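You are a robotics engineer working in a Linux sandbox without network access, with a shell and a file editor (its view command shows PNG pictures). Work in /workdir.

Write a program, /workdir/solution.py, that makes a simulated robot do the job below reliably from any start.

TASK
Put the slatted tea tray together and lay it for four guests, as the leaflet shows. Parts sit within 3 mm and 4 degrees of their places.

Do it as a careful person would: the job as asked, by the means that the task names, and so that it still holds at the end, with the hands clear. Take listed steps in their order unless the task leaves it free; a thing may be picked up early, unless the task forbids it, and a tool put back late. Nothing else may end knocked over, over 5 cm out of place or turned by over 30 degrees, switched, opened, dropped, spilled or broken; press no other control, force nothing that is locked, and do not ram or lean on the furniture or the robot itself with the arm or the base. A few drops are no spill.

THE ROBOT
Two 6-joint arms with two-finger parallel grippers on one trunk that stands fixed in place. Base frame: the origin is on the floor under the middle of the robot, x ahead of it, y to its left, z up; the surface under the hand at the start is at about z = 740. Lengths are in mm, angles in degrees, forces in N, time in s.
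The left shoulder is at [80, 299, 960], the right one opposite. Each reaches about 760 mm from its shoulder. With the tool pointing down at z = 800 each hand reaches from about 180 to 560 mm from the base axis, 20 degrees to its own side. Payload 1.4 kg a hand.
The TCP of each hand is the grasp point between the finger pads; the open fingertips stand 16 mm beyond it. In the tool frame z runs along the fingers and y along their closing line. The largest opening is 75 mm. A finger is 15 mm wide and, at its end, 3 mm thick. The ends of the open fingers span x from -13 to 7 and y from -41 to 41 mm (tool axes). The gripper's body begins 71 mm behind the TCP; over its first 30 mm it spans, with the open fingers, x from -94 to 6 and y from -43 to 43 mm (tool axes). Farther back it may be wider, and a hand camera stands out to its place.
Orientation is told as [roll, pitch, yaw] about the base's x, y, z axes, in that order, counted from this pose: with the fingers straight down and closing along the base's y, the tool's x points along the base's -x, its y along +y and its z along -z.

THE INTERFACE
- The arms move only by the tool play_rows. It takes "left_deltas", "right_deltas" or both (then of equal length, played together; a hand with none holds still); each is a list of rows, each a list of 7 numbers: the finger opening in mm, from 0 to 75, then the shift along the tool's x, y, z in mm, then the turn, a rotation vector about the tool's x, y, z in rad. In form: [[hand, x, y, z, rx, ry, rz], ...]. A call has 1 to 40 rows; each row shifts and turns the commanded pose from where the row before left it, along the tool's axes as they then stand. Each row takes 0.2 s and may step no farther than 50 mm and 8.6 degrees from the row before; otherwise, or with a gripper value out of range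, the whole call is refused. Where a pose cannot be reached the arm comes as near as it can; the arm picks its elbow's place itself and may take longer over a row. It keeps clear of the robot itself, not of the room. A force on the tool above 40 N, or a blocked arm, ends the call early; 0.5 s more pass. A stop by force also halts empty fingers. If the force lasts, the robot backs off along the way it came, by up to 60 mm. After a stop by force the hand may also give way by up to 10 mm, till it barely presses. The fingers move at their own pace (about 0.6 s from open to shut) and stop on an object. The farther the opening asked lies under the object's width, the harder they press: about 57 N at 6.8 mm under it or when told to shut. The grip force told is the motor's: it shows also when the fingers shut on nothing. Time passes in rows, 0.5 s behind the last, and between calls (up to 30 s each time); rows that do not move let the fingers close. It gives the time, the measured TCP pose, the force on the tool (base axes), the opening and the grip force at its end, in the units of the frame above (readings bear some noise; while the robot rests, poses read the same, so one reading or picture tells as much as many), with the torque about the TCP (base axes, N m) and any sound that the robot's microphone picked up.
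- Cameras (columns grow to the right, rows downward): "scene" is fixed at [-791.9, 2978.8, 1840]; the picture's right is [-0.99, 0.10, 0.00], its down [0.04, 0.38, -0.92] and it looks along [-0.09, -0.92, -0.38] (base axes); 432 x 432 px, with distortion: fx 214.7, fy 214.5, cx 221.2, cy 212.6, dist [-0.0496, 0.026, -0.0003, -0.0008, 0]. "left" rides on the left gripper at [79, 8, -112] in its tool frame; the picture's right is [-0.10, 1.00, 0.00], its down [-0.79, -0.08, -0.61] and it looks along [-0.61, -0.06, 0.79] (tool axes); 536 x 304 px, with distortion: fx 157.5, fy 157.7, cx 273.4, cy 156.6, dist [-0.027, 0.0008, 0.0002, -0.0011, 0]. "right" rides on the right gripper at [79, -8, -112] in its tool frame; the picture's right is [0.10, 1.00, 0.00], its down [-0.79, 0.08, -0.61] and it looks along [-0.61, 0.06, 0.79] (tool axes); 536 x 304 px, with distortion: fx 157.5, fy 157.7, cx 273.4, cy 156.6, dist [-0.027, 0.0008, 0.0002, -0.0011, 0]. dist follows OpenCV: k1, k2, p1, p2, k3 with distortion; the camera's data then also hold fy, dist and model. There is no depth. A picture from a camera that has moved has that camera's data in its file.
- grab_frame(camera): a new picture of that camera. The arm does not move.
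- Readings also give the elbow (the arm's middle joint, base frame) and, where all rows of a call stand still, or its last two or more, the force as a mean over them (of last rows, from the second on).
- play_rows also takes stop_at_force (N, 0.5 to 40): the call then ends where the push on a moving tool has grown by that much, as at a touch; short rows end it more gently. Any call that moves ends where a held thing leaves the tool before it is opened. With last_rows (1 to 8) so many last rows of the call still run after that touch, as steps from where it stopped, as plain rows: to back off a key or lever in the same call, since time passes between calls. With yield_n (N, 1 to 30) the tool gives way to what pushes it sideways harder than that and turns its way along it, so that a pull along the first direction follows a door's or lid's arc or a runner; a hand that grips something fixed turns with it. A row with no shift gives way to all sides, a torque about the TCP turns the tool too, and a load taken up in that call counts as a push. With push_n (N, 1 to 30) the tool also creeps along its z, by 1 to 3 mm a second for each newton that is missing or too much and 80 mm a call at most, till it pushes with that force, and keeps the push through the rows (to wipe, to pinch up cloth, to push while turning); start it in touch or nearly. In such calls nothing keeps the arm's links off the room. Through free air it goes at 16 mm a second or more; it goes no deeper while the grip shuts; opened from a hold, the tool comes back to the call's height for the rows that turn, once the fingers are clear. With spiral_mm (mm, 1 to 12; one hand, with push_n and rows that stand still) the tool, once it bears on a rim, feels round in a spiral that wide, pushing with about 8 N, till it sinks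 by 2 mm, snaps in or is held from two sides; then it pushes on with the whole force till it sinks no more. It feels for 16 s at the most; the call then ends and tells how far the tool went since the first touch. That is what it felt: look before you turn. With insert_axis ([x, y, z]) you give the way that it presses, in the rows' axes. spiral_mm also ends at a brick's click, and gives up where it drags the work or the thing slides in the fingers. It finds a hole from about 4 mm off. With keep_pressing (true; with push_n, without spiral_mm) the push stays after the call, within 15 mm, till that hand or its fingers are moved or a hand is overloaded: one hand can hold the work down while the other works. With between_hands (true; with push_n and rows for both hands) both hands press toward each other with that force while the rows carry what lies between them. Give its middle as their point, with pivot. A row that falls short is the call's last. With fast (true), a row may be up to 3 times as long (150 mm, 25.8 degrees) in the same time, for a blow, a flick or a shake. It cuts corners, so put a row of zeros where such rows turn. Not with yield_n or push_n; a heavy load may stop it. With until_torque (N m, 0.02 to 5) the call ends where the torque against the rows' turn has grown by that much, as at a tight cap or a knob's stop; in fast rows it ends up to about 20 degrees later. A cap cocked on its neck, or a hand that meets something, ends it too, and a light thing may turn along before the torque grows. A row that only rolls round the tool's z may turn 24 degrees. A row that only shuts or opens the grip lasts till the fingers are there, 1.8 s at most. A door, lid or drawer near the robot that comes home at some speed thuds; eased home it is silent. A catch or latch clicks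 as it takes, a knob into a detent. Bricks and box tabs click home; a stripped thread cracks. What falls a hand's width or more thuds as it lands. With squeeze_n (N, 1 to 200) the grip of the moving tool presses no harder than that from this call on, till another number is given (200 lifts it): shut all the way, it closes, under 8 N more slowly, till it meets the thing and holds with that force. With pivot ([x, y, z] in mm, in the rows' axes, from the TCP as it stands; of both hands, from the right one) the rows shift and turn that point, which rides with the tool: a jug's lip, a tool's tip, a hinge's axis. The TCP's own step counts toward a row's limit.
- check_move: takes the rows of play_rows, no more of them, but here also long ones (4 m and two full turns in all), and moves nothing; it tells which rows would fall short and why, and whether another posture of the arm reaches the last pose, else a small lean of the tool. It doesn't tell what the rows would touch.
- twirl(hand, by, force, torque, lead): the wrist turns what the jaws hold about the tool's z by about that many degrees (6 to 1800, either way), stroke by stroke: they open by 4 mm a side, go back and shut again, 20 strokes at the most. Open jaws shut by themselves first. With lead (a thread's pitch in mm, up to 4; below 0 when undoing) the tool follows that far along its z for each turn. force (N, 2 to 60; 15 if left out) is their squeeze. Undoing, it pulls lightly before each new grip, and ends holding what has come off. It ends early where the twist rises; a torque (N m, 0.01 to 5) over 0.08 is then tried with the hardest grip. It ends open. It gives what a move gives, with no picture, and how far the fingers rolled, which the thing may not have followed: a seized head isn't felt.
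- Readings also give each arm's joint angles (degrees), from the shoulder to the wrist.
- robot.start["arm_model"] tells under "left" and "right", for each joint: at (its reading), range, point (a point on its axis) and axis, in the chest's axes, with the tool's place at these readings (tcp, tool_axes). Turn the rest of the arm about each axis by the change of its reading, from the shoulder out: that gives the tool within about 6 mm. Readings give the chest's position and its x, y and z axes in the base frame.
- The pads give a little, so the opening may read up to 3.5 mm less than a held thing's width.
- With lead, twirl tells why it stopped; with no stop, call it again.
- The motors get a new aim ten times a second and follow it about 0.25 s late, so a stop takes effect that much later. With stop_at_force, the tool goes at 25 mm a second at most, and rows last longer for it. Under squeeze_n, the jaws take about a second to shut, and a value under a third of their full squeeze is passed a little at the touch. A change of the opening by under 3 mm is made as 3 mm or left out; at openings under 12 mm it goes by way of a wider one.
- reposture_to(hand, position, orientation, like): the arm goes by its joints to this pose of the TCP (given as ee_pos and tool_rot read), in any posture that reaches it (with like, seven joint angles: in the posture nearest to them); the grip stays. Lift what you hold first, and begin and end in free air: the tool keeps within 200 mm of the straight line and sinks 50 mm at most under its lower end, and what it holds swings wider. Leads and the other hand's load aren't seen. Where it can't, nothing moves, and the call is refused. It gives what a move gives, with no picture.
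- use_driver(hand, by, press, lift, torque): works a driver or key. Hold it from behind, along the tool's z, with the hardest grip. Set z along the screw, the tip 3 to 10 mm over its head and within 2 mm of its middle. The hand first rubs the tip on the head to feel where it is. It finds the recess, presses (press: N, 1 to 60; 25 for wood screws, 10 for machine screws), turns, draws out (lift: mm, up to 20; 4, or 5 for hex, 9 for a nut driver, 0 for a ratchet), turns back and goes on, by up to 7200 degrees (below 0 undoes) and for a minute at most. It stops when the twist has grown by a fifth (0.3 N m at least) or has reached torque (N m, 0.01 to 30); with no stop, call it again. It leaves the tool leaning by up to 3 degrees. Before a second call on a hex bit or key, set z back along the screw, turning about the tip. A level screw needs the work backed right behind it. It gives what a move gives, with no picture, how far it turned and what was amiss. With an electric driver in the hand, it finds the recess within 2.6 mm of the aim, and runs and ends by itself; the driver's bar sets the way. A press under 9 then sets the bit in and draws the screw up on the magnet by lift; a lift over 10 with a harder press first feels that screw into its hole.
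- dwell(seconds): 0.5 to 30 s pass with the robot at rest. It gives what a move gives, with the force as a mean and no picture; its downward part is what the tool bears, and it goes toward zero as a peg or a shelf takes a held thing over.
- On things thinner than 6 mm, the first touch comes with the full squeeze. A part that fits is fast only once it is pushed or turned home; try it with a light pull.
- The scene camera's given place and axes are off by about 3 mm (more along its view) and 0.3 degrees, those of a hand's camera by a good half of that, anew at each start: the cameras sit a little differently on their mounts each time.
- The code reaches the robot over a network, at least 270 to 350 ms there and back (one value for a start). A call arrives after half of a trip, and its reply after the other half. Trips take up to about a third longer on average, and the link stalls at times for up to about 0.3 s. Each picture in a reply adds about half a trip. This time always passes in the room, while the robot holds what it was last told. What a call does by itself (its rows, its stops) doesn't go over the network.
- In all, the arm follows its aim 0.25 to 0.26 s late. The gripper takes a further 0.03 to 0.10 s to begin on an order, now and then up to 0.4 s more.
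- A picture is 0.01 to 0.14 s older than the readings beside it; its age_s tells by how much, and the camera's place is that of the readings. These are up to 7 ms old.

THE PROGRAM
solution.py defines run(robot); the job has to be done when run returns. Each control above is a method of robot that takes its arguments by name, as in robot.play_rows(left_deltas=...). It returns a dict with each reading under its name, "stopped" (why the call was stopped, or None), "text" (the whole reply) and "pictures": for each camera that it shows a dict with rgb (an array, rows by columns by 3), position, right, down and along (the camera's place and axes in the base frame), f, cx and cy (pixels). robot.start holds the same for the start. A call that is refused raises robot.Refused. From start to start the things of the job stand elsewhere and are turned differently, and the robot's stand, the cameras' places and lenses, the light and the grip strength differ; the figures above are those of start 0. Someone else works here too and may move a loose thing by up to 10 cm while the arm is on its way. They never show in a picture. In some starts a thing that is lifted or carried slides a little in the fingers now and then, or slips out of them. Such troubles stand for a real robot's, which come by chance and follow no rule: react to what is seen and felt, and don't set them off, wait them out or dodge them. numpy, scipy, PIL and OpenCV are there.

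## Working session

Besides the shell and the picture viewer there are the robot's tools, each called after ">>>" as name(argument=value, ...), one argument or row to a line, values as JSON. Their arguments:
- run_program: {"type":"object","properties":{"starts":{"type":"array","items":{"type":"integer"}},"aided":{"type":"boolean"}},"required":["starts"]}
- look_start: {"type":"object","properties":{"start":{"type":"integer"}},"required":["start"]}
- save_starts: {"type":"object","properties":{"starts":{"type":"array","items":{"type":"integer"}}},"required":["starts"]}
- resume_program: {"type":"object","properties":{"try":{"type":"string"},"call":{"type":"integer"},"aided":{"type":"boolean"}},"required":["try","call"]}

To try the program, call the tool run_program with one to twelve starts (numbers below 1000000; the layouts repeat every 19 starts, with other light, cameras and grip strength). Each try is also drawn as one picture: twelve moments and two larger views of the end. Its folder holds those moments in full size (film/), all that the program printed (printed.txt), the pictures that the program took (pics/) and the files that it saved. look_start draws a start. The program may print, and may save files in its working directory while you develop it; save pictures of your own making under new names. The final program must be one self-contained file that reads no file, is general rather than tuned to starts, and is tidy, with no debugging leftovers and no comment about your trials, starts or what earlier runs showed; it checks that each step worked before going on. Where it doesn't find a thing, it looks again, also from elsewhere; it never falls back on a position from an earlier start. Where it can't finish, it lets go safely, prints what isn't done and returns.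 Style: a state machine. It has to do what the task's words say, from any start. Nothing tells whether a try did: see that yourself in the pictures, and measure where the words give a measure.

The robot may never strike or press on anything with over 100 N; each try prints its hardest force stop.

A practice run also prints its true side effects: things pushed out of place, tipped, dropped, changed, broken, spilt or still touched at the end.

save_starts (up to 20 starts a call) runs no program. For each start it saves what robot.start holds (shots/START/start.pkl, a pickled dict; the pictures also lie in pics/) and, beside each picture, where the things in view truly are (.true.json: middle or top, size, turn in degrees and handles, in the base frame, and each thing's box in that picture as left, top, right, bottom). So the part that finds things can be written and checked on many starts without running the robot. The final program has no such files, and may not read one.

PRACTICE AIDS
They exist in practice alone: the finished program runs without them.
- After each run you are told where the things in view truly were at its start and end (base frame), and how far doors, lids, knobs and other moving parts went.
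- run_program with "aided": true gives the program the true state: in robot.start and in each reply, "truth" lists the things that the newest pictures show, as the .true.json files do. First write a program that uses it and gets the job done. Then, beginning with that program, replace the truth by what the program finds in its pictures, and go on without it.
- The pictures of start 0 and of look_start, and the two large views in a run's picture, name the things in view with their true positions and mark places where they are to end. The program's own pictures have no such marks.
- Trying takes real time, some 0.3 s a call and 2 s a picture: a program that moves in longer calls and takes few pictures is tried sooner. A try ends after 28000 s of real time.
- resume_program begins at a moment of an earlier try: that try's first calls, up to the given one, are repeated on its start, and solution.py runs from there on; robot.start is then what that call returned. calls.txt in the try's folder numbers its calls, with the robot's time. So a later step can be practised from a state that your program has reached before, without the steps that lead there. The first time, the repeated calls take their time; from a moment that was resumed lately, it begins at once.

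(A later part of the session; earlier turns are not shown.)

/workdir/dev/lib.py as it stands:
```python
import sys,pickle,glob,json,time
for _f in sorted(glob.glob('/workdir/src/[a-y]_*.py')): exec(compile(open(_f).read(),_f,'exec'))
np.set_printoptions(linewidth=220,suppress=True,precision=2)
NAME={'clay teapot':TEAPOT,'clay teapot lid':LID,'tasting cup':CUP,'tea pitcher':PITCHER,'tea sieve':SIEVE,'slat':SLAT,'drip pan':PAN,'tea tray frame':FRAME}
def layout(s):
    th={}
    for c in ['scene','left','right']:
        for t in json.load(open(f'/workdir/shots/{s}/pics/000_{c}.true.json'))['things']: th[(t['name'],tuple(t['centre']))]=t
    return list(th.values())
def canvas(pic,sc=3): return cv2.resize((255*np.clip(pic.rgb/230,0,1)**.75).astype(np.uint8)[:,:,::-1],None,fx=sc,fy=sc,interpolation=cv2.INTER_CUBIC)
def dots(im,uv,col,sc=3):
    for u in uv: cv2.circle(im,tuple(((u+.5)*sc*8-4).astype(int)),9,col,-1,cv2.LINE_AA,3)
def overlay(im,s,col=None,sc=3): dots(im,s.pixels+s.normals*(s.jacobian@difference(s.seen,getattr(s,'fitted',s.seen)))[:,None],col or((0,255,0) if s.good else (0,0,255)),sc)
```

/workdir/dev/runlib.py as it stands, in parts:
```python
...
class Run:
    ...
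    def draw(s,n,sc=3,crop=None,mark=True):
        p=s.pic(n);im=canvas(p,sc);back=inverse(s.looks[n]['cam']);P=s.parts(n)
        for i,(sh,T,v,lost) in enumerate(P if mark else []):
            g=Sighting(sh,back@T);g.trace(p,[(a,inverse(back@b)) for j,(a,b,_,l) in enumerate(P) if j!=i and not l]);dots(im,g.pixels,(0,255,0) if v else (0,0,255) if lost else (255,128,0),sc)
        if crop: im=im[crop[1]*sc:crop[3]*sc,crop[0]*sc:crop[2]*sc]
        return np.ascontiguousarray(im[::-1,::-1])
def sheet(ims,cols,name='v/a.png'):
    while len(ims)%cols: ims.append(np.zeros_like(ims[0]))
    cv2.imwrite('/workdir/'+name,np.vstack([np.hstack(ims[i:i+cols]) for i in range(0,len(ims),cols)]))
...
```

```bash
cd /workdir && cat src/e_world.py
```

```text
# ------------------------------------------------------------------------------------------------------------- world

SEATED = np.array([0, 0, 0.2, 0.15, 0.15, 0])
LOOSE = np.array([6, 6, 2.5, 4, 4, 6.0])
SCALE_DOUBT = 0.008
KIT_RADIUS = 780.0
LEAFLET_HEIGHT, LEAFLET_SLOPE = 270.0, 2.0
MAP_CORNER, MAP_SIZE, CELL, GRID = np.array([0.0, -1100.0]), np.array([1100, 2200]), 10, 2


def cells_under(points, size):
    return tuple(np.moveaxis(((points[..., :2] - MAP_CORNER) / size).astype(int).clip(0, MAP_SIZE // size - 1), -1, 0))


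def relief(parts):
    """A fine map of how high the table and these parts on it stand."""
    heights = np.full(MAP_SIZE // GRID, TABLE, np.float32)
    for part in parts:
        if not isinstance(part.parent, Hand):
            points = apply(part.pose, part.shape.skin if lean(part.pose) < 30 else part.shape.surface)
            np.maximum.at(heights, cells_under(points, GRID), points[:, 2])
    return heights


def differ(shape, A, B, shift, angle):
    """Whether two poses of a shape lie more than a shift or an angle apart."""
    change = inverse(A) @ B
    return length(change[:3, 3]) > shift or max(lean(change), abs(heading(change)) if shape.period else 0) > angle


def carry_over(T):
    """Turns a small motion of a frame into that of a frame which sits at T in it."""
    back = T[:3, :3].T
    return np.block([[back, -np.radians(back @ np.cross(np.eye(3), T[:3, 3]))], [np.zeros((3, 3)), back]])


class Part:
    """A part lies on the table (no parent), sits on another part, or is in a hand."""

    def __init__(self, shape, slot):
        self.shape, self.slot = shape, slot
        self.parent, self.local = None, None
        self.hits = self.misses = 0
        self.in_view = self.covered = False

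    @property
    def pose(self):
        if self.local is None:
            raise Trouble(f"it is not known where the {self.shape.name} is")
        return self.local if self.parent is None else self.parent.pose @ self.local

    @property
    def middle(self):
        return apply(self.pose, self.shape.middle[None])[0]

    @property
    def resting(self):
        """The pose, upright unless the part clearly leans."""
        return upright(self.pose) if lean(self.pose) < 6 else self.pose

    @property
    def stands_on_table(self):
        return self.parent is None and abs(self.local[2, 3] - TABLE) < 2 and lean(self.local) < 2

    @property
    def astray(self):
        """Whether the part leans, or lies on something other than the table."""
        return self.pose[2, 3] > TABLE + 5 or lean(self.pose) > 6

    @property
    def fallen(self):
        return lean(self.pose) > 45

    @property
    def lost(self):
        return self.local is None or self.misses >= 1


class World:
    """A Kalman filter over the arms' errors and the parts' poses, and a map of where the table is bare."""

    def __init__(self, hands):
        n = len(ARM_ERRORS)
        self.hands = hands
        for i, hand in enumerate(hands):
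            hand.slot, hand.parent = slice(n * i, n * i + n), None
        shapes = [shape for shape in SHAPES for _ in range(shape.count)]
        self.parts = [Part(shape, slice(2 * n + 6 * i, 2 * n + 6 * i + 6)) for i, shape in enumerate(shapes)]
        self.covariance = np.diag(np.r_[ARM_ERRORS, ARM_ERRORS, np.zeros(6 * len(shapes))] ** 2)
        self.frame = self.parts[0]
        cells = (np.moveaxis(np.indices(MAP_SIZE // CELL), 0, -1) + 0.5) * CELL + MAP_CORNER
        self.cells = np.dstack([cells, np.full(cells.shape[:2], TABLE)])
        self.bare, self.white = np.zeros((2, *cells.shape[:2]), int)
        self.occupied = np.zeros(cells.shape[:2], bool)

    def of(self, shape):
        return [part for part in self.parts if part.shape is shape]

    def known(self):
        return [part for part in self.parts if part.local is not None]

    def load_on(self, base):
        """The lid or sieve that sits on a vessel, if there is one."""
        return next((part for part in self.known() if part.parent is base and not part.lost), None)

    def is_capped(self, base):
        """Whether a lid or sieve, on a vessel or just over it, hides its best edges."""
        return any(isinstance(base.shape, part.shape.covers) and length(part.middle - base.middle) < 90 and not part.lost
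                   for part in self.known() if part.shape is not SLAT)

    def among_kit(self, points):
        """Which points are near enough to the frame not to belong to other work on the table."""
        if self.frame.lost or self.frame.hits < 2:
            return np.ones(points.shape[:-1], bool)
        return length((points - self.frame.middle)[..., :2]) < KIT_RADIUS

    # ---- the filter

    def motion(self, thing):
        """How a part or a hand moves, in its own axes, per unit of the filter's state."""
        J = np.zeros((6, len(self.covariance)))
        if isinstance(thing, Hand):
            J[:, thing.slot] = thing.sensitivity()
        elif thing is not None:
            J = carry_over(thing.local) @ self.motion(thing.parent)
            J[:, thing.slot] += np.eye(6)
        return J

    def relative_motion(self, parts, hand):
        back, own = inverse(hand.pose), self.motion(hand)
        return np.vstack([self.motion(part) - carry_over(back @ part.pose) @ own for part in parts])

    def blur(self, part, spread):
        """Add doubt to a part's pose: in its own axes or, while it is held, in those of the tool."""
        A = carry_over(part.local if isinstance(part.parent, Hand) else np.eye(4)) * spread
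        self.covariance[part.slot, part.slot] += A @ A.T

    def forget(self, part, axes, spread):
        rows = np.arange(part.slot.start, part.slot.stop)[axes]
        self.covariance[rows, :] = self.covariance[:, rows] = 0
        self.covariance[rows, rows] = np.square(spread)

    def attach(self, part, parent):
        """Let a part move with another parent from now on."""
        local = part.pose if parent is None else inverse(parent.pose) @ part.pose
        change = np.eye(len(self.covariance))
        change[part.slot] = self.motion(part) - carry_over(local) @ self.motion(parent)
        self.covariance = change @ self.covariance @ change.T
        part.parent, part.local = parent, local

    def seat(self, part, height):
        """Take it that a part stands upright at this height over its parent."""
        part.local = flat(*part.local[:2, 3], height, heading(part.local))
        self.forget(part, [2, 3, 4], SEATED[2:5])

    def drop(self, part):
        """Take it that a part has fallen, and lies somewhere under where it was."""
        part.parent, part.local, part.misses = None, flat(*part.pose[:2, 3], TABLE, heading(part.pose)), 1
        self.forget(part, np.arange(6), SEATED + (15, 15, 0, 0, 0, 10))

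    def age(self, hand):
        """An arm's wandering error fades and renews itself as the arm moves."""
        if hand.travelled:
            kept, rows = np.exp(-0.03 - hand.travelled / 40), np.arange(hand.slot.start, hand.slot.stop)[WANDER]
            self.covariance[rows, :] *= kept
            self.covariance[:, rows] *= kept
            self.covariance[rows, rows] += (1 - kept ** 2) * ARM_ERRORS[WANDER] ** 2
            hand.errors[WANDER] *= kept
            hand.travelled = 0.0

    def absorb(self, hand, pairs):
        """Update the filter by sightings of parts."""
        parts, n = [part for part, _ in pairs], 6 * len(pairs)
        information, pull = np.zeros((n, n)), np.zeros(n)
        for i, (part, s) in enumerate(pairs):
            ray, own = np.r_[s.eye, 0, 0, 0], slice(6 * i, 6 * i + 6)
            bias = np.diag(np.r_[[length(s.eye) / 900] * 3, [min(1.0, 20 / max(part.shape.half))] * 3] ** 2)
            damping = np.linalg.inv(np.eye(6) + s.information @ (bias + np.outer(ray, ray) * SCALE_DOUBT ** 2))
            information[own, own], pull[own] = damping @ s.information, damping @ s.pull
        x = np.zeros(len(self.covariance))
        for _ in range(3):
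            A, back = self.relative_motion(parts, hand), inverse(hand.camera)
            miss = np.concatenate([difference(s.seen, back @ part.pose) for part, s in pairs])
            gain = self.covariance @ A.T @ np.linalg.inv(np.eye(n) + information @ A @ self.covariance @ A.T)
            step = gain @ (pull + information @ (A @ x - miss)) - x
            x += step
            for other in self.hands:
                other.errors += step[other.slot]
            for part in self.known():
                part.local = part.local @ nudge(step[part.slot])
        self.covariance -= gain @ information @ A @ self.covariance
        self.covariance = (self.covariance + self.covariance.T) / 2

    # ---- looking

    def look(self, hand, shot=None, fallen=None):
        """Take a picture, follow the known parts in it, and search it for the lost ones, but for a kind that may have fallen over."""
        picture = hand.picture(shot)
        self.age(hand)
        for part in self.known():
            part.in_view = False
            self.blur(part, (0.3, 0.1, 0.3, 0.25, 0.5, 0.25) if part.parent is hand else (0.04, 0.04, 0, 0, 0, 0.03))
        self.track(hand, picture, fallen)
        self.weed()
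        for shapes in ((SLAT, PAN, FRAME), (TEAPOT, PITCHER, SIEVE, CUP, LID)):
            self.search(hand, picture, [shape for shape in shapes if shape is not fallen])
        self.map_table(hand, picture)
        picture.camera = hand.camera
        return picture

    def scene(self, hand, but=()):
        back = inverse(hand.camera)
        return [(part.shape, back @ part.pose) for part in self.known() if part not in but and not part.lost]

    def fit(self, hand, picture, parts, extra=0.0):
        A, back = self.relative_motion(parts, hand), inverse(hand.camera)
        covariance = A @ self.covariance @ A.T + np.diag(np.resize(SEATED * 2 + 0.25 + extra, len(A)) ** 2)
        return align(picture, [(part.shape, back @ part.pose) for part in parts], covariance, self.scene(hand, parts))

    def track(self, hand, picture, fallen):
        back = inverse(hand.camera)
        middles = {part: (back @ part.pose)[:3, 3] for part in self.known()
                   if not part.covered and not (part.lost and part.shape is fallen and part.parent is None)}
        parts = [part for part, at in middles.items() if length(at) < 330 + 5 * max(part.shape.half) and length(at) < 750
                 and at[2] > 0.3 * length(at) - max(part.shape.half)]
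        if not parts:
            return
        pairs = list(zip(parts, self.fit(hand, picture, parts)))
        if self.frame in parts and self.refit_frame(hand, picture, dict(pairs)[self.frame]):
            pairs = list(zip(parts, self.fit(hand, picture, parts)))
        good = [(part, s) for part, s in pairs if s.good and (not part.lost or s.share > 0.3 and s.agreement > 0.72)]
        if good:
            self.absorb(hand, good)
        for part, s in pairs:
            if (part, s) not in good and s.amount > 10 and s.share > 0.25:
                spread = LOOSE * (1, 1, 0, 0, 0, 1) if part.stands_on_table else LOOSE
                wide, = self.fit(hand, picture, [part], spread)
                if wide.good and wide.support > 0.5 and wide.agreement > 0.75 and (wide.share > 0.45 or part.parent is hand):
                    self.blur(part, spread)
                    self.absorb(hand, [(part, wide)])
                    good.append((part, wide))
                elif s.agreement > 0.7 and not part.lost:
                    self.absorb(hand, [(part, s)])
                    good.append((part, s))
                elif s.share > 0.4 and s.amount > 14 and part.parent is not hand:
                    self.count_miss(part, s)
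            if part.parent is hand and part not in dict(good):
                good += self.find_in_hand(hand, picture, part)
        for part, s in good:
            part.hits, part.misses, part.in_view, part.sighting = part.hits + 1, 0, True, s
            if isinstance(part.parent, Part):
                part.parent.misses = 0

    def refit_frame(self, hand, picture, s):
        """The frame's edges run close side by side, so a poor fit may have taken one for another. Returns whether it had."""
        if s.good and s.amount > 30 and s.agreement < 0.85:
            wide, = self.fit(hand, picture, [self.frame], LOOSE * (0.6, 0.6, 1, 0.2, 0.2, 0.3))
            if wide.good and wide.agreement > max(0.85, s.agreement + 0.1):
                self.blur(self.frame, (1, 1, 0, 0, 0, 0.3))
                self.absorb(hand, [(self.frame, wide)])
                return True
        return False

    def count_miss(self, part, s):
        """A picture that should show a part does not. Outlines are faint in flat views, and a part that has been put in
        its place is not given up at once."""
        steepness = s.eye[2] / length(s.eye)
        faint = s.inside > (0.5 if part.fallen else 0.35 if steepness < 0.42 else 1) or self.is_capped(part) and s.agreement > 0.25
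        if steepness > (0.5 if part.parent else 0.3) and not faint:
            part.misses += 0.5 if part.parent else 1

    def weed(self):
        """Give up parts that are far from the kit and, of two that have come to follow the same thing, the less seen."""
        for part in self.known():
            if part.parent is None and not self.among_kit(part.middle):
                part.local, part.in_view = None, False
        for a, b in permutations(self.parts, 2):
            if a.shape is b.shape and not a.lost and b.local is not None and b.parent is None:
                if length(a.middle - b.middle) < 9 and (a.parent or a.hits >= b.hits):
                    b.local, b.in_view = None, False

    def compare(self, hand, picture, part, options, spread=LOOSE / 2):
        """Sightings of a part at some poses in the tool's axes, and a score for each."""
        others, covariance = self.scene(hand, [part]), np.diag(spread) ** 2
        tries = [align(picture, [(part.shape, inverse(hand.mount) @ option)], covariance, others)[0] for option in options]
        return tries, np.array([s.good * (s.agreement + 0.3 * s.support) * s.amount / (s.amount + 3) for s in tries])

    def find_in_hand(self, hand, picture, part, options=None):
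        """Try other poses for a held part: by default, those after a slide in the fingers and a swing between them."""
        if options is None:
            down = -hand.pose[2, :3]
            options = [pose(slide * down) @ pose((0, 0, 8), turn(1, swing)) @ flat(0, 0, -8) @ part.local
                       for slide in np.arange(0, 0.7 * part.shape.height + 1, 8) for swing in range(-45, 46, 15)]
        tries, scores = self.compare(hand, picture, part, options, LOOSE / 1.5)
        s = tries[scores.argmax()]
        if scores.max() < 0.8:
            return []
        part.local = hand.mount @ s.seen
        self.blur(part, LOOSE)
        self.absorb(hand, [(part, s)])
        return [(part, s)]

    def check_heading(self, hand, picture, part):
< truncated lines 305-320 >
...        solid = np.vstack([shape.extremes, shape.surface[:300]])
            for colour, mask in masks.items():
                if colour in (COLOUR[shape.contrast], "wood") or shape is SLAT:
                    picture.paint(mask, apply(seen, solid), int(shape is not SLAT or colour in ("yellow", "wood")))
        return {colour: cv2.dilate(mask, np.ones((7, 7), np.uint8)) > 0 for colour, mask in masks.items()}

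    def guesses(self, hand, picture, shape, patch):
        """Poses at which a shape might make a patch; an oblong's y axis points away from the robot."""
        camera = hand.camera
        rays = picture.rays(cv2.convexHull(cv2.findNonZero(patch))[:, 0]) @ camera[:3, :3].T
        for level in self.levels(shape, camera[:3, 3], rays.mean(0)) if rays[:, 2].max() < -0.2 else ():
            ground = camera[:3, 3] + rays * (level + shape.waist - camera[2, 3]) / rays[:, 2:]
            (x, y), sides, angle = cv2.minAreaRect(ground[:, :2].astype(np.float32))
            short, long = np.array(sorted(sides)) / 2 / sorted(shape.half)
            if not (0.45 < long < 2.6 and 0.5 < short < 2.0) or length(np.array([x, y]) - camera[:2, 3]) > 620:
                continue
            if shape.period == 180:
                yaws = [(angle + 90 * ((sides[0] > sides[1]) != (shape.half[0] > shape.half[1]))) % 180 - 180]
            else:
                yaws = np.arange(0, 360, 30) if shape.period else [0.0]
                depth = cv2.distanceTransform(np.pad(patch, 1), cv2.DIST_L2, 5)[1:-1, 1:-1]
                ray = camera[:3, :3] @ picture.rays(np.argwhere(depth > 0.8 * depth.max()).mean(0)[None, ::-1])[0]
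                x, y, _ = camera[:3, 3] + ray * (level + shape.waist - camera[2, 3]) / ray[2]
            yield from (flat(x, y, level, yaw) for yaw in yaws)

    def levels(self, shape, eye, ray):
        """The heights at which a part seen along this ray may stand."""
        if shape is not FRAME and self.frame.local is not None:
            spot = apply(inverse(self.frame.pose), (eye + ray * (TABLE + FRAME.height + shape.waist - eye[2]) / ray[2])[None])[0]
            if (np.abs(spot[:2]) < np.array(FRAME.half) + 10).all():
                return TABLE, TABLE + FRAME.floor + 1, TABLE + FRAME.ledge_top, TABLE + FRAME.height
        return TABLE,

    def candidates(self, hand, picture, shape, expected):
        """Sightings of an upright shape in the patches of its colour that no known part accounts for, with score and level."""
        colour = COLOUR[shape.contrast]
        mask = (picture.colours[colour] & ~expected[colour] & (picture.blind == 0)).astype(np.uint8)
        mask = cv2.morphologyEx(cv2.morphologyEx(mask, cv2.MORPH_CLOSE, np.ones((2, 2))), cv2.MORPH_OPEN, np.ones((3, 3)))
        guesses = [guess for patch in pieces(mask) for guess in self.guesses(hand, picture, shape, patch)]
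        guesses += [raised(base.pose, base.shape.height - shape.plug) for base in self.known()
                    if shape in (SIEVE, LID) and base.in_view and isinstance(base.shape, shape.covers)]
        back, others, own = inverse(hand.camera), self.scene(hand), self.motion(hand)
        for guess in guesses:
            A = carry_over(inverse(hand.pose) @ guess) @ own
            doubt = np.sqrt(np.diag(A @ self.covariance @ A.T)).clip(0, 15)
            spread = np.r_[9, 9, doubt[2] + 0.5, doubt[3:5] + 0.3, 4 if shape.period == 180 else 12]
            s, = align(picture, [(shape, back @ guess)], np.diag(spread) ** 2, others)
            if s.good and s.share > 0.55 and s.agreement > 0.72 and s.inside > 0.55 and s.outside < 0.35:
                yield s.agreement + 0.1 * s.share, s, guess[2, 3]

    def search(self, hand, picture, shapes):
        shapes = [shape for shape in shapes if any(part.lost and part.parent is not hand for part in self.of(shape))]
        if not shapes:
            return
        expected, pairs = self.expected(hand, picture), []
        found = [candidate for shape in shapes for candidate in self.candidates(hand, picture, shape, expected)]
        for _, s, level in sorted(found, key=lambda candidate: -candidate[0]):
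            at = hand.camera @ s.fitted
            gaps = {part: length(part.middle - apply(at, s.shape.middle[None])[0]) for part in self.known()}
            free = [part for part in self.of(s.shape) if part.lost and part.parent is not hand
                    and (part.parent is None or gaps.get(part, 0) < 100)]
            rivals = [part for part, gap in gaps.items() if gap < (12 if s.shape is SLAT else 27) and not part.lost
                      and (part.shape is s.shape or part.shape.period != 180)]
            if not free or rivals or not self.among_kit(at[:3, 3]) or any(s.overlaps(other) for _, other in pairs):
                continue
            part = min(free, key=lambda p: gaps.get(p, 150))
            part.parent, part.local = None, flat(*at[:2, 3], level, heading(at))
            self.forget(part, np.arange(6), SEATED + (60, 60, 0, 0, 0, 15) if level == TABLE else LOOSE * (10, 10, 2, 1, 1, 2))
            part.hits, part.misses, part.in_view, part.sighting = 1, 0, True, s
            pairs.append((part, s))
        if pairs:
            self.absorb(hand, pairs)

    def locate(self, part, hand, pictures):
        """Find a lost part, however it lies, in some pictures; failing that, keep the best clue to where it is."""
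        if not part.lost or part is self.frame:
            return
        evidence = Evidence(self, part.shape, pictures)
        clues = evidence.clues()
        if not len(clues):
            return
        merit, T = evidence.best_pose(clues)
        if merit < 0.8:
            part.parent, part.local = None, flat(*clues[0, :2], TABLE)
            return
        if part.shape is not SLAT and abs(T[2, 2]) > 0.95:
            T = T @ pose(part.shape.middle) @ nudge(np.r_[0, 0, 0, np.degrees(np.cross(UP, T[2, :3]) * T[2, 2])]) @ pose(-part.shape.middle)
        part.parent, part.local, part.hits, part.misses = hand, inverse(hand.pose) @ T, len(pictures), 0
        self.forget(part, np.arange(6), 2.5 * np.r_[1, 1, 1, part.shape.wobble])
        self.attach(part, None)
        if not part.astray:
            self.seat(part, TABLE)

    def map_table(self, hand, picture):
        """Count, for each cell of the table, how often it showed bare wood or something white and unknown."""
        for part in self.known():
            if part.in_view and part.hits > 1 and part.parent is None:
                self.occupied[cells_under(apply(part.pose, part.shape.skin[::9]), CELL)] = True
        if sum(part.in_view for part in self.known()) < 3:
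            return
        Q = apply(inverse(hand.camera), self.cells.reshape(-1, 3))
        pixels = picture.project(Q)
        clear = picture.shows(Q) & (length(Q) < min(800, 3.3 * (hand.camera[2, 3] - TABLE)))
        clear &= ~picture.lookup(self.expected(hand, picture)["wood"], pixels)
        wood = cv2.erode(cv2.medianBlur(picture.colours["wood"].astype(np.uint8), 5), np.ones((3, 3))) > 0
        self.bare += (clear & picture.lookup(wood, pixels)).reshape(self.bare.shape)
        self.white += (clear & picture.lookup(picture.pale, pixels)).reshape(self.bare.shape)

    def leaflet(self):
        """How high the leaflet may stand over each cell: it is white, stands behind the frame and leans back."""
        spots = apply(inverse(self.frame.pose), self.cells) if self.frame.local is not None else 0 * self.cells
        white = (spots[..., 1] > 200) & (self.white > self.bare) & (cv2.dilate(self.occupied.astype(np.uint8), np.ones((3, 3))) == 0)
        for operation, size in ((cv2.MORPH_OPEN, 3), (cv2.MORPH_CLOSE, 7), (cv2.MORPH_OPEN, 9)):
            white = cv2.morphologyEx(white.astype(np.uint8), operation, np.ones((size, size)))
        near = (white > 0) & (np.abs(spots[..., 0]) < 350)
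        if not near.any():
            return white * np.float32(LEAFLET_HEIGHT)
        depths = [spots @ turn(2, angle)[:, 1] for angle in range(-30, 31, 2)]
        depth = max((depth - depth[near].min() for depth in depths), key=lambda depth: np.exp(-depth[near] / 20).sum())
        rise = np.where(depth > -15, LEAFLET_SLOPE * (depth + 18), np.inf)
        return (cv2.dilate(white, np.ones((3, 3))) * np.minimum(rise, LEAFLET_HEIGHT)).astype(np.float32)

    def table(self):
        return cv2.morphologyEx(((self.bare > self.white) | self.occupied).astype(np.uint8), cv2.MORPH_CLOSE, np.ones((3, 3))) > 0

    def work_area(self):
        """The cells of bare table among the places where parts have been seen."""
        hull = np.zeros(self.bare.shape, np.uint8)
        cv2.fillConvexPoly(hull, cv2.convexHull(np.argwhere(self.occupied)[:, ::-1].astype(np.int32)), 1)
        return (cv2.dilate(hull, np.ones((11, 11))) > 0) & self.table()


class Evidence:
    """What some pictures of the table say together about where a missing part lies, at whatever lean."""

    def __init__(self, world, shape, pictures):
        self.shape, self.parts = shape, [part for part in world.known() if not part.lost]
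        self.heights, self.table, self.rng = relief(self.parts), world.table() & world.among_kit(world.cells), np.random.default_rng(0)
        self.views = [(picture, *self.votes(picture)) for picture in pictures]
        self.body = shape.surface[:100]

    def votes(self, picture):
        """For each pixel: whether it speaks for the part or against it, and how far off the known things are."""
        colour = COLOUR[self.shape.contrast]
        depths = np.full((2, *picture.blind.shape), 9999, np.float32)
        for part in self.parts:
            Q = apply(inverse(picture.camera) @ part.pose, np.vstack([part.shape.skin, part.shape.surface]))
            Q = Q[Q[:, 2] > 20]
            column, row = np.clip(picture.project(Q).round(), 0, picture.size - 1).astype(int).T
            np.minimum.at(depths[int(COLOUR[part.shape.contrast] == colour)], (row, column), length(Q))
        unlike, alike = cv2.erode(depths[0], np.ones((3, 3))), cv2.erode(depths[1], np.ones((5, 5)))
        votes = np.where(picture.colours[colour], alike >= unlike, -1) * (picture.blind == 0)
        return np.pad(cv2.blur(votes.astype(np.float32), (3, 3))[1:-1, 1:-1], 1), np.minimum(unlike, alike)

    def at(self, points):
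        """The votes for some points; the background beyond the table has none to give."""
        total = -2.0 * len(self.views) * (points[..., 2] < self.heights[cells_under(points, GRID)] - 2)
        for picture, votes, depths in self.views:
            eye, Q = picture.camera[:3, 3], apply(inverse(picture.camera), points)
            pixels = picture.project(Q)
            ground = eye + (points - eye) * (eye[2] - TABLE) / np.maximum(eye[2] - points[..., 2:], 1)
            seen = (Q[..., 2] > 20) & (length(Q) < picture.lookup(depths, pixels) + 5)
            total += seen * np.minimum(picture.lookup(votes, pixels), self.table[cells_under(ground, CELL)])
        return total

    def clues(self):
        """The points in space that most pictures speak for, the best one first."""
        points = [np.zeros((1, 3))]
        for picture, votes, _ in self.views:
            rays = picture.rays(self.rng.permutation(np.argwhere(votes > 0.6))[:3000, ::-1]) @ picture.camera[:3, :3].T
            rays = rays[rays[:, 2] < -0.4]
            drops = TABLE + self.rng.uniform(0, 120, (12, len(rays), 1)) - picture.camera[2, 3]
            points.append((picture.camera[:3, 3] + rays * drops / rays[:, 2:]).reshape(-1, 3))
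        points = np.vstack(points)
        votes = self.at(points)
        return points[np.argsort(-votes)[:min(300, (votes > max(0.7, 0.6 * votes.max())).sum())]]

    def scores(self, T):
        points = apply(T, self.shape.extremes), apply(T, self.body)
        gap = np.minimum(*((p[..., 2] - self.heights[cells_under(p, GRID)]).min(-1) for p in points))
        return self.at(points[1]).mean(-1) - 0.04 * np.abs(gap) - 9 * (lean(T) > self.shape.most_lean)

    def rough_poses(self, clues, at_rest):
        """Unlike poses in which the part takes in the clues, lies on something and keeps out of what is seen to be empty:
        either as it would rest on a level top, or at any lean."""
        yaw, roll = self.rng.uniform(0, 360, (2, 4000))
        leans = self.rng.choice(self.shape.rests, 4000) if at_rest else self.rng.uniform(0, self.shape.most_lean, 4000)
        R, middle = turn(2, yaw) @ turn(0, leans) @ turn(2, roll), pose(self.shape.middle)
        T = pose(self.rng.choice(clues, len(R)) - (R @ self.rng.choice(self.body, len(R))[..., None])[..., 0], R)
        order = np.argsort(-self.scores(T))
        T = T[np.concatenate([order[leans[order] // 45 == band][:12] for band in range(5)])]
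        for spread in np.geomspace(6, 1, 16):
            steps = self.rng.normal(0, spread, (len(T), 16, 6)) * (self.rng.random((len(T), 16, 6)) < 0.5)
            steps[:, 0] = 0
            steps[..., 3:] = steps[..., 5:] * T[:, None, 2, :3] * self.shape.wobble[2] if at_rest else steps[..., 3:] * self.shape.wobble
            tries = T[:, None] @ middle @ nudge(steps.reshape(-1, 6)).reshape(-1, 16, 4, 4) @ inverse(middle)
            scores = self.scores(tries)
            T, scores = tries[np.arange(len(T)), scores.argmax(1)], scores.max(1)
        chosen = []
        for i in np.argsort(-scores):
            if scores[i] > max(0.4 * scores.max(), 0) and all(differ(self.shape, T[i], other, 10, 18) for other in chosen):
                chosen.append(T[i])
        return chosen[:9]

    def best_pose(self, clues):
        """The pose of most merit; a lip or a spout hardly shows in the rough poses, so it is tried all round."""
        def best(poses):
            return max(map(self.refined, poses), key=lambda fit: fit[0], default=(0, None))

        merit, T = best(self.rough_poses(clues, True) + self.rough_poses(clues, False))
        return best(T @ flat(0, 0, 0, np.arange(0, 360, 20))) if merit and self.shape.period == 360 else (merit, T)

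    def refined(self, T):
        """The pose near by whose outline best fits all pictures, and its merit, which is less where it looks unsteady."""
        for spread in (3.0, 1.5, 0.7):
            doubt = np.diag(spread * np.r_[1, 1, 1, self.shape.wobble]) ** 2
            information, pull, found, amount = np.linalg.inv(doubt), np.zeros(6), 0.0, 15.0
            for picture, _, _ in self.views:
                back = inverse(picture.camera)
                s, = align(picture, [(self.shape, back @ T)], doubt, [(part.shape, back @ part.pose) for part in self.parts])
                information += s.information
                pull += s.pull + s.information @ difference(back @ T, s.seen)
                found, amount = found + s.agreement * s.amount, amount + s.amount
            T = T @ nudge(np.linalg.solve(information, pull))
        unsteady = min(18, *np.abs(lean(T) - self.shape.rests))
        return found / amount + 0.4 * self.scores(T) / len(self.views) - 0.006 * unsteady, T
```

```bash
cd /workdir && cat src/z_dev.py src/zz_drop.txt dev/runlib.py dev/off.py; awk '/^ *[0-9]+s/{t=$1+0} t>=700 && t<=900' runs/033_start204/trace.txt | cut -c1-220 | head -150
```

```text
# ---- dev hooks
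import pickle, time as _time, traceback, builtins
_trace=[]
def print(*a):
    if not _trace: _trace.append(open('trace.txt','w'))
    builtins.print(*a,file=_trace[0],flush=True)
    if str(a[0]).startswith(('SUMMARY','Traceback')): builtins.print(*a)
np.set_printoptions(linewidth=220, suppress=True, precision=1)
_NAME={'clay teapot':TEAPOT,'clay teapot lid':LID,'tasting cup':CUP,'tea pitcher':PITCHER,'tea sieve':SIEVE,'slat':SLAT,'drip pan':PAN,'tea tray frame':FRAME}
class _Rec:
    def __init__(s,robot): s.r=robot;s.Refused=robot.Refused;s.start=robot.start;s.log=[];s.n=0;s.truth=robot.start.get('truth');s.t=0
    def __getattr__(s,name):
        def call(**k):
            try: o=getattr(s.r,name)(**k)
            except s.Refused as e: s.log.append((name,k,str(e)));print('   REFUSED',name,e);raise
            s.n+=1;s.t=o.get('time',s.t)
            if name=='grab_frame': s.truth=o.get('truth')
            s.log.append((name,k,{a:({c:{x:y for x,y in p.items() if x!='rgb'} for c,p in b.items()} if a=='pictures' else b) for a,b in o.items()}))
            extra=[l for l in o['text'].split('\n') if not l.startswith(('time','left_','right_','chest')) and 'joints allow' not in l and 'stops so far' not in l] if name!='grab_frame' else []
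            if extra: print('   TEXT',s.n,extra)
            return o
        return call
def _truth_of(rec,part,ref=None):
    ts=[t for t in rec.truth or [] if _NAME.get(t['name']) is part.shape]
    if not ts or part.local is None: return None
    t=min(ts,key=lambda t:length(np.array(t['centre'][:2])-part.pose[:2,3]))
    return t if length(np.array(t['centre'][:2])-part.pose[:2,3])<35 else None
def _rel(rec,job):
    p,st=job.part,job.stop
    if p is None or p.local is None: return ''
    s=''
    if st is not None and (st.base is None or st.base.local is not None) and length((off:=inverse(st.pose)@p.pose)[:2,3])<30:
        s=f" est {off[:3,3]} yaw {wrap(heading(off),p.shape.period or 1e-9):.1f} lean {lean(off):.1f}"
        t,b=_truth_of(rec,p),st.base and _truth_of(rec,st.base)
        if t and b:
            by=b['yaw']+(180 if st.base.shape is FRAME and abs(wrap(b['yaw']-heading(st.base.pose)))>90 else 0)
            o=inverse(flat(*b['centre'][:2],b['centre'][2]-st.base.shape.height/2,by)@st.place)@flat(*t['centre'][:2],t['centre'][2]-p.shape.height/2,t['yaw'])
            s+=f" TRUE {o[:3,3]} yaw {wrap(heading(o),p.shape.period or 1e-9):.1f} tilt {t.get('tilt')}"
    if job.hand and job.grip is not None and p.parent is not job.hand:
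        if job._state in('reach','grasp'): s+=f" grasp {difference(job.hand.pose,job.grasp_pose())}"
    if p.parent is job.hand: s+=f" inhand {difference(job.grips.held[job.grip],inverse(p.local))}"
    if job._state in('reach','grasp','recover','search','check') and (t:=_truth_of(rec,p)): s+=f" M{p.middle} L{lean(p.pose):.0f} T{t['centre']} {t['yaw']} {t['tilt']}"
    return s
def run(robot):
    rec=_Rec(robot);job=Job(rec);job._state='';job._tr=job._n=0;looks=[];look=job.world.look
    def logged(hand,shot=None,fallen=None):
        t0=_time.time();pic=look(hand,shot,fallen);W=job.world;p=job.part
        looks.append(dict(n=0 if shot else rec.n,side=hand.side,state=job._state,cam=hand.camera,mount=hand.mount,width=hand.width,truth=rec.truth,parts=[(q.shape.name,q.pose,q.in_view,q.lost) for q in W.known()]))
        sg=getattr(p,'sighting',None)
        print(f"   {looks[-1]['n']:4d} {hand.side[0]} see {sum(q.in_view for q in W.parts):2d}{'F' if W.frame.in_view else ' '}",'' if p is None else f"{'P%.2f'%sg.agreement if p.in_view else '--'}",[q.shape.name for q in W.known() if q.lost] or '',_rel(rec,job))
        return pic
    job.world.look=logged
    for name in 'survey choose confirm search reach grasp carry put_aside set_aside set_down let_go check inspect finish recover give_up feel_in'.split():
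        def wrapped(f=getattr(job,name),name=name):
            job._state=name;info='';job._n+=1;job._tr+=name=='recover'
            if name=='reach':
                G=job.grips.held[job.grip];info=f"{job.goal.name} {job.hand.side} fam {(GRIPS[job.part.shape]+[None]*5+PINCHES[job.part.shape]).index(job.grips)} at {job.part.pose[:3,3]} lean {lean(job.part.pose):.0f} tilt {180-lean(job.part.pose@G):.0f} to {job.stop and (job.stop.name,job.stop.pose[:2,3])}"
            if name in('carry','check'): info=f'width {job.hand.width}'
            if name not in('choose','let_go'): print(f'{rec.t:6.0f}s {name} {info}')
            return f()
        wrapped.__name__=name;setattr(job,name,wrapped)
    if 'DEV' in globals(): DEV(job,rec)
    try: job.run()
    except Exception: print(traceback.format_exc())
    finally:
        pickle.dump(dict(log=rec.log,looks=looks,start={k:v for k,v in robot.start.items() if k!='pictures'},bare=job.world.bare,white=job.world.white),open('log.pkl','wb'))
        print('SUMMARY',f'troubles {job._tr} states {job._n}',[(g.name,g.tries) for g in job.goals if g.tries!=1],'undone',[g.name for g in job.goals if not g.done])
def DEV(job,rec):
    rng=np.random.default_rng(int(abs(rec.start['left_ee_pos'][0]*1000+rec.start['right_ee_pos'][1]*77))+1)
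    names=['drip pan','slat 2','slat 4','slat 6','pitcher','teapot','sieve','lid','cup 1','cup 2','cup 4']
    w=np.array([.6,.6,.6,.6,3,3,1.5,1.5,1,1,1]);todo=set(rng.choice(names,3,replace=False,p=w/w.sum()));print('SUMMARY drops',sorted(map(str,todo)))
    for hand in job.hands:
        def follow(way,*a,f=hand.follow,hand=hand,**k):
            if job._state=='carry' and job.goal.name in todo and len(way)>8:
                todo.discard(job.goal.name);share=rng.uniform(.2,.7);f(way[:int(len(way)*share)],*a,**k)
                if job.part.shape.period!=180:
                    T=raised(hand.pose,25);Ts=[T@pose(R=turn(i,a)) for i,a in((1,42),(1,-35),(0,42),(0,-42))];P=Planner(job.world,job.part)
                    Ts=[U for U in Ts if hand.joints_for(U)[1]>12 and P.depths(apply(U,hand.gripper.cloud(75)),20)[0]<-15]
                    if Ts: job._state='tilt';hand.shift(T);hand.shift(Ts[rng.integers(len(Ts))])
                print(f'   DROP {job.goal.name} share {share:.2f} from {job.part.pose[:3,3]} lean {lean(job.part.pose):.0f}')
                hand.fingers(min(75,job.grips.width+16));hand.fingers(0);raise Trouble('practice drop')
            return f(way,*a,**k)
        hand.follow=follow
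from lib import *
from PIL import Image
class Run:
    def __init__(s,name):
        s.dir=f'/workdir/runs/{name}';s.L=pickle.load(open(s.dir+'/log.pkl','rb'));s.looks={l['n']:l for l in s.L['looks'] if l['n']}
        files=sorted([f for f in glob.glob(s.dir+'/pics/*.png') if '/000_' not in f],key=lambda f:int(f.split('/')[-1].split('_')[0]));s.calls=[c for c in s.L['log'] if isinstance(c[2],dict)]
        grabs=[i+1 for i,c in enumerate(s.calls) if c[0]=='grab_frame'];s.file=dict(zip(grabs,files))
        if len(files)!=len(grabs): print('COUNT',len(files),len(grabs))
    def pic(s,n):
        l=s.looks[n];side=l['side'];shot=dict(s.calls[n-1][2]['pictures'][side]);shot['rgb']=np.array(Image.open(s.file[n]).convert('RGB'))
        p=Picture(shot,WOOD);p.mask(Gripper(1 if side=='left' else -1),l['width'],l['mount']);return p
    def parts(s,n):
        by={x.name:x for x in SHAPES};return [(by[a],T,v,lost) for a,T,v,lost in s.looks[n]['parts']]
    def draw(s,n,sc=3,crop=None,mark=True):
        p=s.pic(n);im=canvas(p,sc);back=inverse(s.looks[n]['cam']);P=s.parts(n)
        for i,(sh,T,v,lost) in enumerate(P if mark else []):
            g=Sighting(sh,back@T);g.trace(p,[(a,inverse(back@b)) for j,(a,b,_,l) in enumerate(P) if j!=i and not l]);dots(im,g.pixels,(0,255,0) if v else (0,0,255) if lost else (255,128,0),sc)
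        if crop: im=im[crop[1]*sc:crop[3]*sc,crop[0]*sc:crop[2]*sc]
        return np.ascontiguousarray(im[::-1,::-1])
def sheet(ims,cols,name='v/a.png'):
    while len(ims)%cols: ims.append(np.zeros_like(ims[0]))
    cv2.imwrite('/workdir/'+name,np.vstack([np.hstack(ims[i:i+cols]) for i in range(0,len(ims),cols)]))
if __name__=='__main__':
    R=Run(sys.argv[1]);mode=sys.argv[2];ns=[int(a) for a in sys.argv[3:]]
    ims=[R.draw(n,*((6,(213,90,333,200)) if mode[0]=='c' else (3,(150,50,400,250)) if mode[0]=='m' else (2,None) if mode[0]=='s' else (3,None)),mark=not mode.endswith('-')) for n in ns]
    for im,n in zip(ims,ns): cv2.putText(im,str(n),(5,20),0,.7,(0,255,255),2)
    sheet(ims,min(len(ims),2) if mode[0] in 'cms' else 1)
# offline state at a logged look
from runlib import *
from plan import Fake
_st=pickle.load(open('/workdir/shots/8/start.pkl','rb'))
def at_look(R,n,held=None):
    l=R.looks[n];H={k:Hand(Fake(_st),k) for k in('left','right')};W=World(list(H.values()));h=H[l['side']]
    h.read([c[2] for c in R.calls[:n] if l['side']+'_ee_pos' in c[2]][-1]);h.mount=l['mount'];h.errors[OFFSET]=difference(h.pose,l['cam']@inverse(l['mount']));h.width=l['width']
    W.covariance*=0.02
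    for sh,T,v,lost in R.parts(n):
        p=[p for p in W.of(sh) if p.local is None][0];p.local,p.in_view,p.misses,p.hits=T,v,int(lost),3;W.forget(p,np.arange(6),[.7,.7,.2,.2,.2,1])
    if held:
        p=min([p for p in W.of(held) if p.local is not None],key=lambda p:length(p.pose[:3,3]-h.pose[:3,3]));W.attach(p,h)
    pic=R.pic(n);h.picture=lambda shot=None:pic
    return W,h,pic
def show(W,h,pic,sc=2,label=''):
    im=canvas(pic,sc)
    for p in W.known():
        s=Sighting(p.shape,inverse(h.camera)@p.pose);s.trace(pic,[(a,inverse(b)) for a,b in W.scene(h,[p])]);dots(im,s.pixels,(0,255,0) if p.in_view else (0,0,255) if p.lost else (255,128,0),sc)
    im=np.ascontiguousarray(im[::-1,::-1]);cv2.putText(im,str(label),(5,20),0,.7,(0,255,255),2);return im
   706s carry width 58.2
    478 l see  9F P0.86   inhand [-0.1  0.   1.9  0.1 -0.4 -3.5]
   TEXT 479 ['stopped in row 8 (left hand): the held thing left the tool; the commanded pose is now the measured one']
carry: the left arm was stopped: stopped in row 8 (left hand): the held thing left the tool; the commanded pose is now the measured one
   711s recover 
   717s search 
    485 l see 12F -- ['teapot']  M[351.2 592.6 768.5] L0 T[365.0, 564.0, 768.0] -145.0 94
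    487 l see  8F -- ['teapot']  M[351.2 592.6 768.5] L0 T[365.0, 564.0, 768.0] -145.0 94
    489 l see  7F -- ['teapot']  M[351.2 592.6 768.5] L0 T[365.0, 564.0, 768.0] -145.0 94
    491 l see  8F -- ['teapot']  M[351.2 592.6 768.5] L0 T[365.0, 564.0, 768.0] -145.0 94
    493 l see  5F -- ['teapot']  M[351.2 592.6 768.5] L0 T[365.0, 564.0, 768.0] -145.0 94
   729s reach teapot left fam 8 at [335.4 594.1 772.6] lean 95 tilt 40 to None
    495 l see 10F P0.98   grasp [-57.8  -6.4  64.4   0.9  -1.6  -0.8]
   745s grasp 
    497 l see  9F P0.95   grasp [-32.9  -4.6  37.7   0.5  -1.5  -0.2]
    499 l see  6F P0.81   grasp [ -3.  -11.3   8.7 -23.4  -0.6 -14.3]
   756s carry width 55.9
    502 l see  7F P0.85   inhand [-1.6  9.  -6.6 24.7 -2.  17.4]
   756s put_aside 
   756s carry width 55.9
    503 l see  7F P0.86   inhand [-1.7  8.8 -6.9 24.5 -2.3 17.7]
    505 l see 11F P0.87   est [  4.1 -22.    2. ] yaw -0.7 lean 1.4 inhand [-1.6  8.6 -7.1 24.2 -2.6 17.8]
   759s set_aside 
    507 l see  8F P0.86   est [ 4.1 -2.1 -1. ] yaw -1.0 lean 0.6 inhand [-1.5  8.5 -7.3 24.  -2.8 17.9]
    510 l see  9F P0.86   est [-0.1 -5.7 -1.5] yaw 0.1 lean 0.5 inhand [-1.5  8.5 -7.4 23.9 -2.8 18. ]
    513 l see  9F P0.90   est [ 0.  -8.7 -0.7] yaw 0.4 lean 0.3 inhand [-1.4  8.4 -7.5 23.7 -2.8 18.1]
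    515 l see  9F P0.85   est [-0.2 -1.8  1. ] yaw 0.5 lean 0.1 inhand [-1.4  8.3 -7.6 23.5 -2.1 18.2]
   778s search 
    520 l see 12F -- ['teapot']  est [-2.1 27.3 -0.8] yaw 0.4 lean 86.6
    522 l see  7F -- ['teapot']  est [-2.1 27.3 -0.8] yaw 0.4 lean 86.6
    524 l see  7F -- ['teapot']  est [-2.1 27.3 -0.8] yaw 0.4 lean 86.6
    526 l see  8F -- ['teapot']  est [-2.1 27.3 -0.8] yaw 0.4 lean 86.6
    528 l see  4F -- ['teapot']  est [-2.1 27.3 -0.8] yaw 0.4 lean 86.6
   795s reach teapot left fam 8 at [336.2 584.1 771.3] lean 94 tilt 24 to None
    530 l see  9F P0.94   grasp [-21.3 -32.3  77.4   1.4  -3.   -2.5]
   811s grasp 
    532 l see  8F P0.88   grasp [ -6.2 -15.5  46.8   0.3  -0.4   0.9]
    535 l see  8F P0.93   grasp [ -7.6 -17.4  48.   -0.4  -0.4   0.1]
    537 l see  7F --   grasp [-2.7 -1.2 11.8 -0.6 -0.4 -0.4]
    540 l see  7F --   grasp [-2.7 -1.  12.2 -0.4 -0.5 -0.2]
   829s carry width 56.7
    543 l see  7F --   inhand [ 0.2 -1.2 -2.4 -0.1  0.2 -0. ]
   829s put_aside 
   829s carry width 56.7
    544 l see  7F --   inhand [ 0.2 -1.1 -2.3 -0.2  0.2 -0. ]
    546 l see  6F --   est [-13.8 -15.8   7.9] yaw -0.6 lean 0.6 inhand [ 0.2 -1.1 -2.3 -0.2  0.2 -0. ]
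   835s set_aside 
    548 l see  5F --   est [-4.4 -5.9  1.9] yaw -0.5 lean 0.3 inhand [ 0.1 -1.1 -2.2 -0.2  0.2 -0. ]
    550 l see  5F --   est [ 0.9  1.3 -0.8] yaw 0.1 lean 0.4 inhand [ 0.1 -1.1 -2.2 -0.2  0.2 -0. ]
   850s search 
    555 l see  9F -- ['teapot']  est [16.1 16.4 -7.3] yaw 0.2 lean 73.2
    557 l see  7F -- ['teapot']  est [16.1 16.4 -7.3] yaw 0.2 lean 73.2
    559 l see  8F -- ['teapot']  est [16.1 16.4 -7.3] yaw 0.2 lean 73.2
    561 l see  7F -- ['teapot']  est [16.1 16.4 -7.3] yaw 0.2 lean 73.2
    563 l see  4F -- ['teapot']  est [16.1 16.4 -7.3] yaw 0.2 lean 73.2
   866s reach teapot left fam 8 at [367.  565.  776.7] lean 107 tilt 30 to None
    565 l see 12F P0.95   grasp [-39.5 -21.   71.4   3.   -4.4  -1.6]
   882s grasp 
    567 l see 10F P0.95   grasp [-16.3  -7.3  47.2  -0.1  -1.4  -0. ]
    570 l see 10F P0.95   grasp [-18.9  -8.8  46.9   0.   -0.1  -0.4]
    572 l see  8F P0.83   grasp [ -4.8  -6.9  12.3 -20.8  -5.5  -6.6]
    575 l see  7F --   grasp [-5.9 12.2 11.8 -5.  -0.9 -2.1]
```

```bash
cd /workdir/dev && python3 - <<'E'
from runlib import *
R=Run('033_start204')
ims=[]
for n in (495,497,499,502,535,537):
    im=R.draw(n,3,(170,60,380,230));cv2.putText(im,str(n),(5,20),0,.7,(0,255,255),2);ims.append(im)
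sheet(ims,3,'v/b.png')
E
```

```text
(no output)
```

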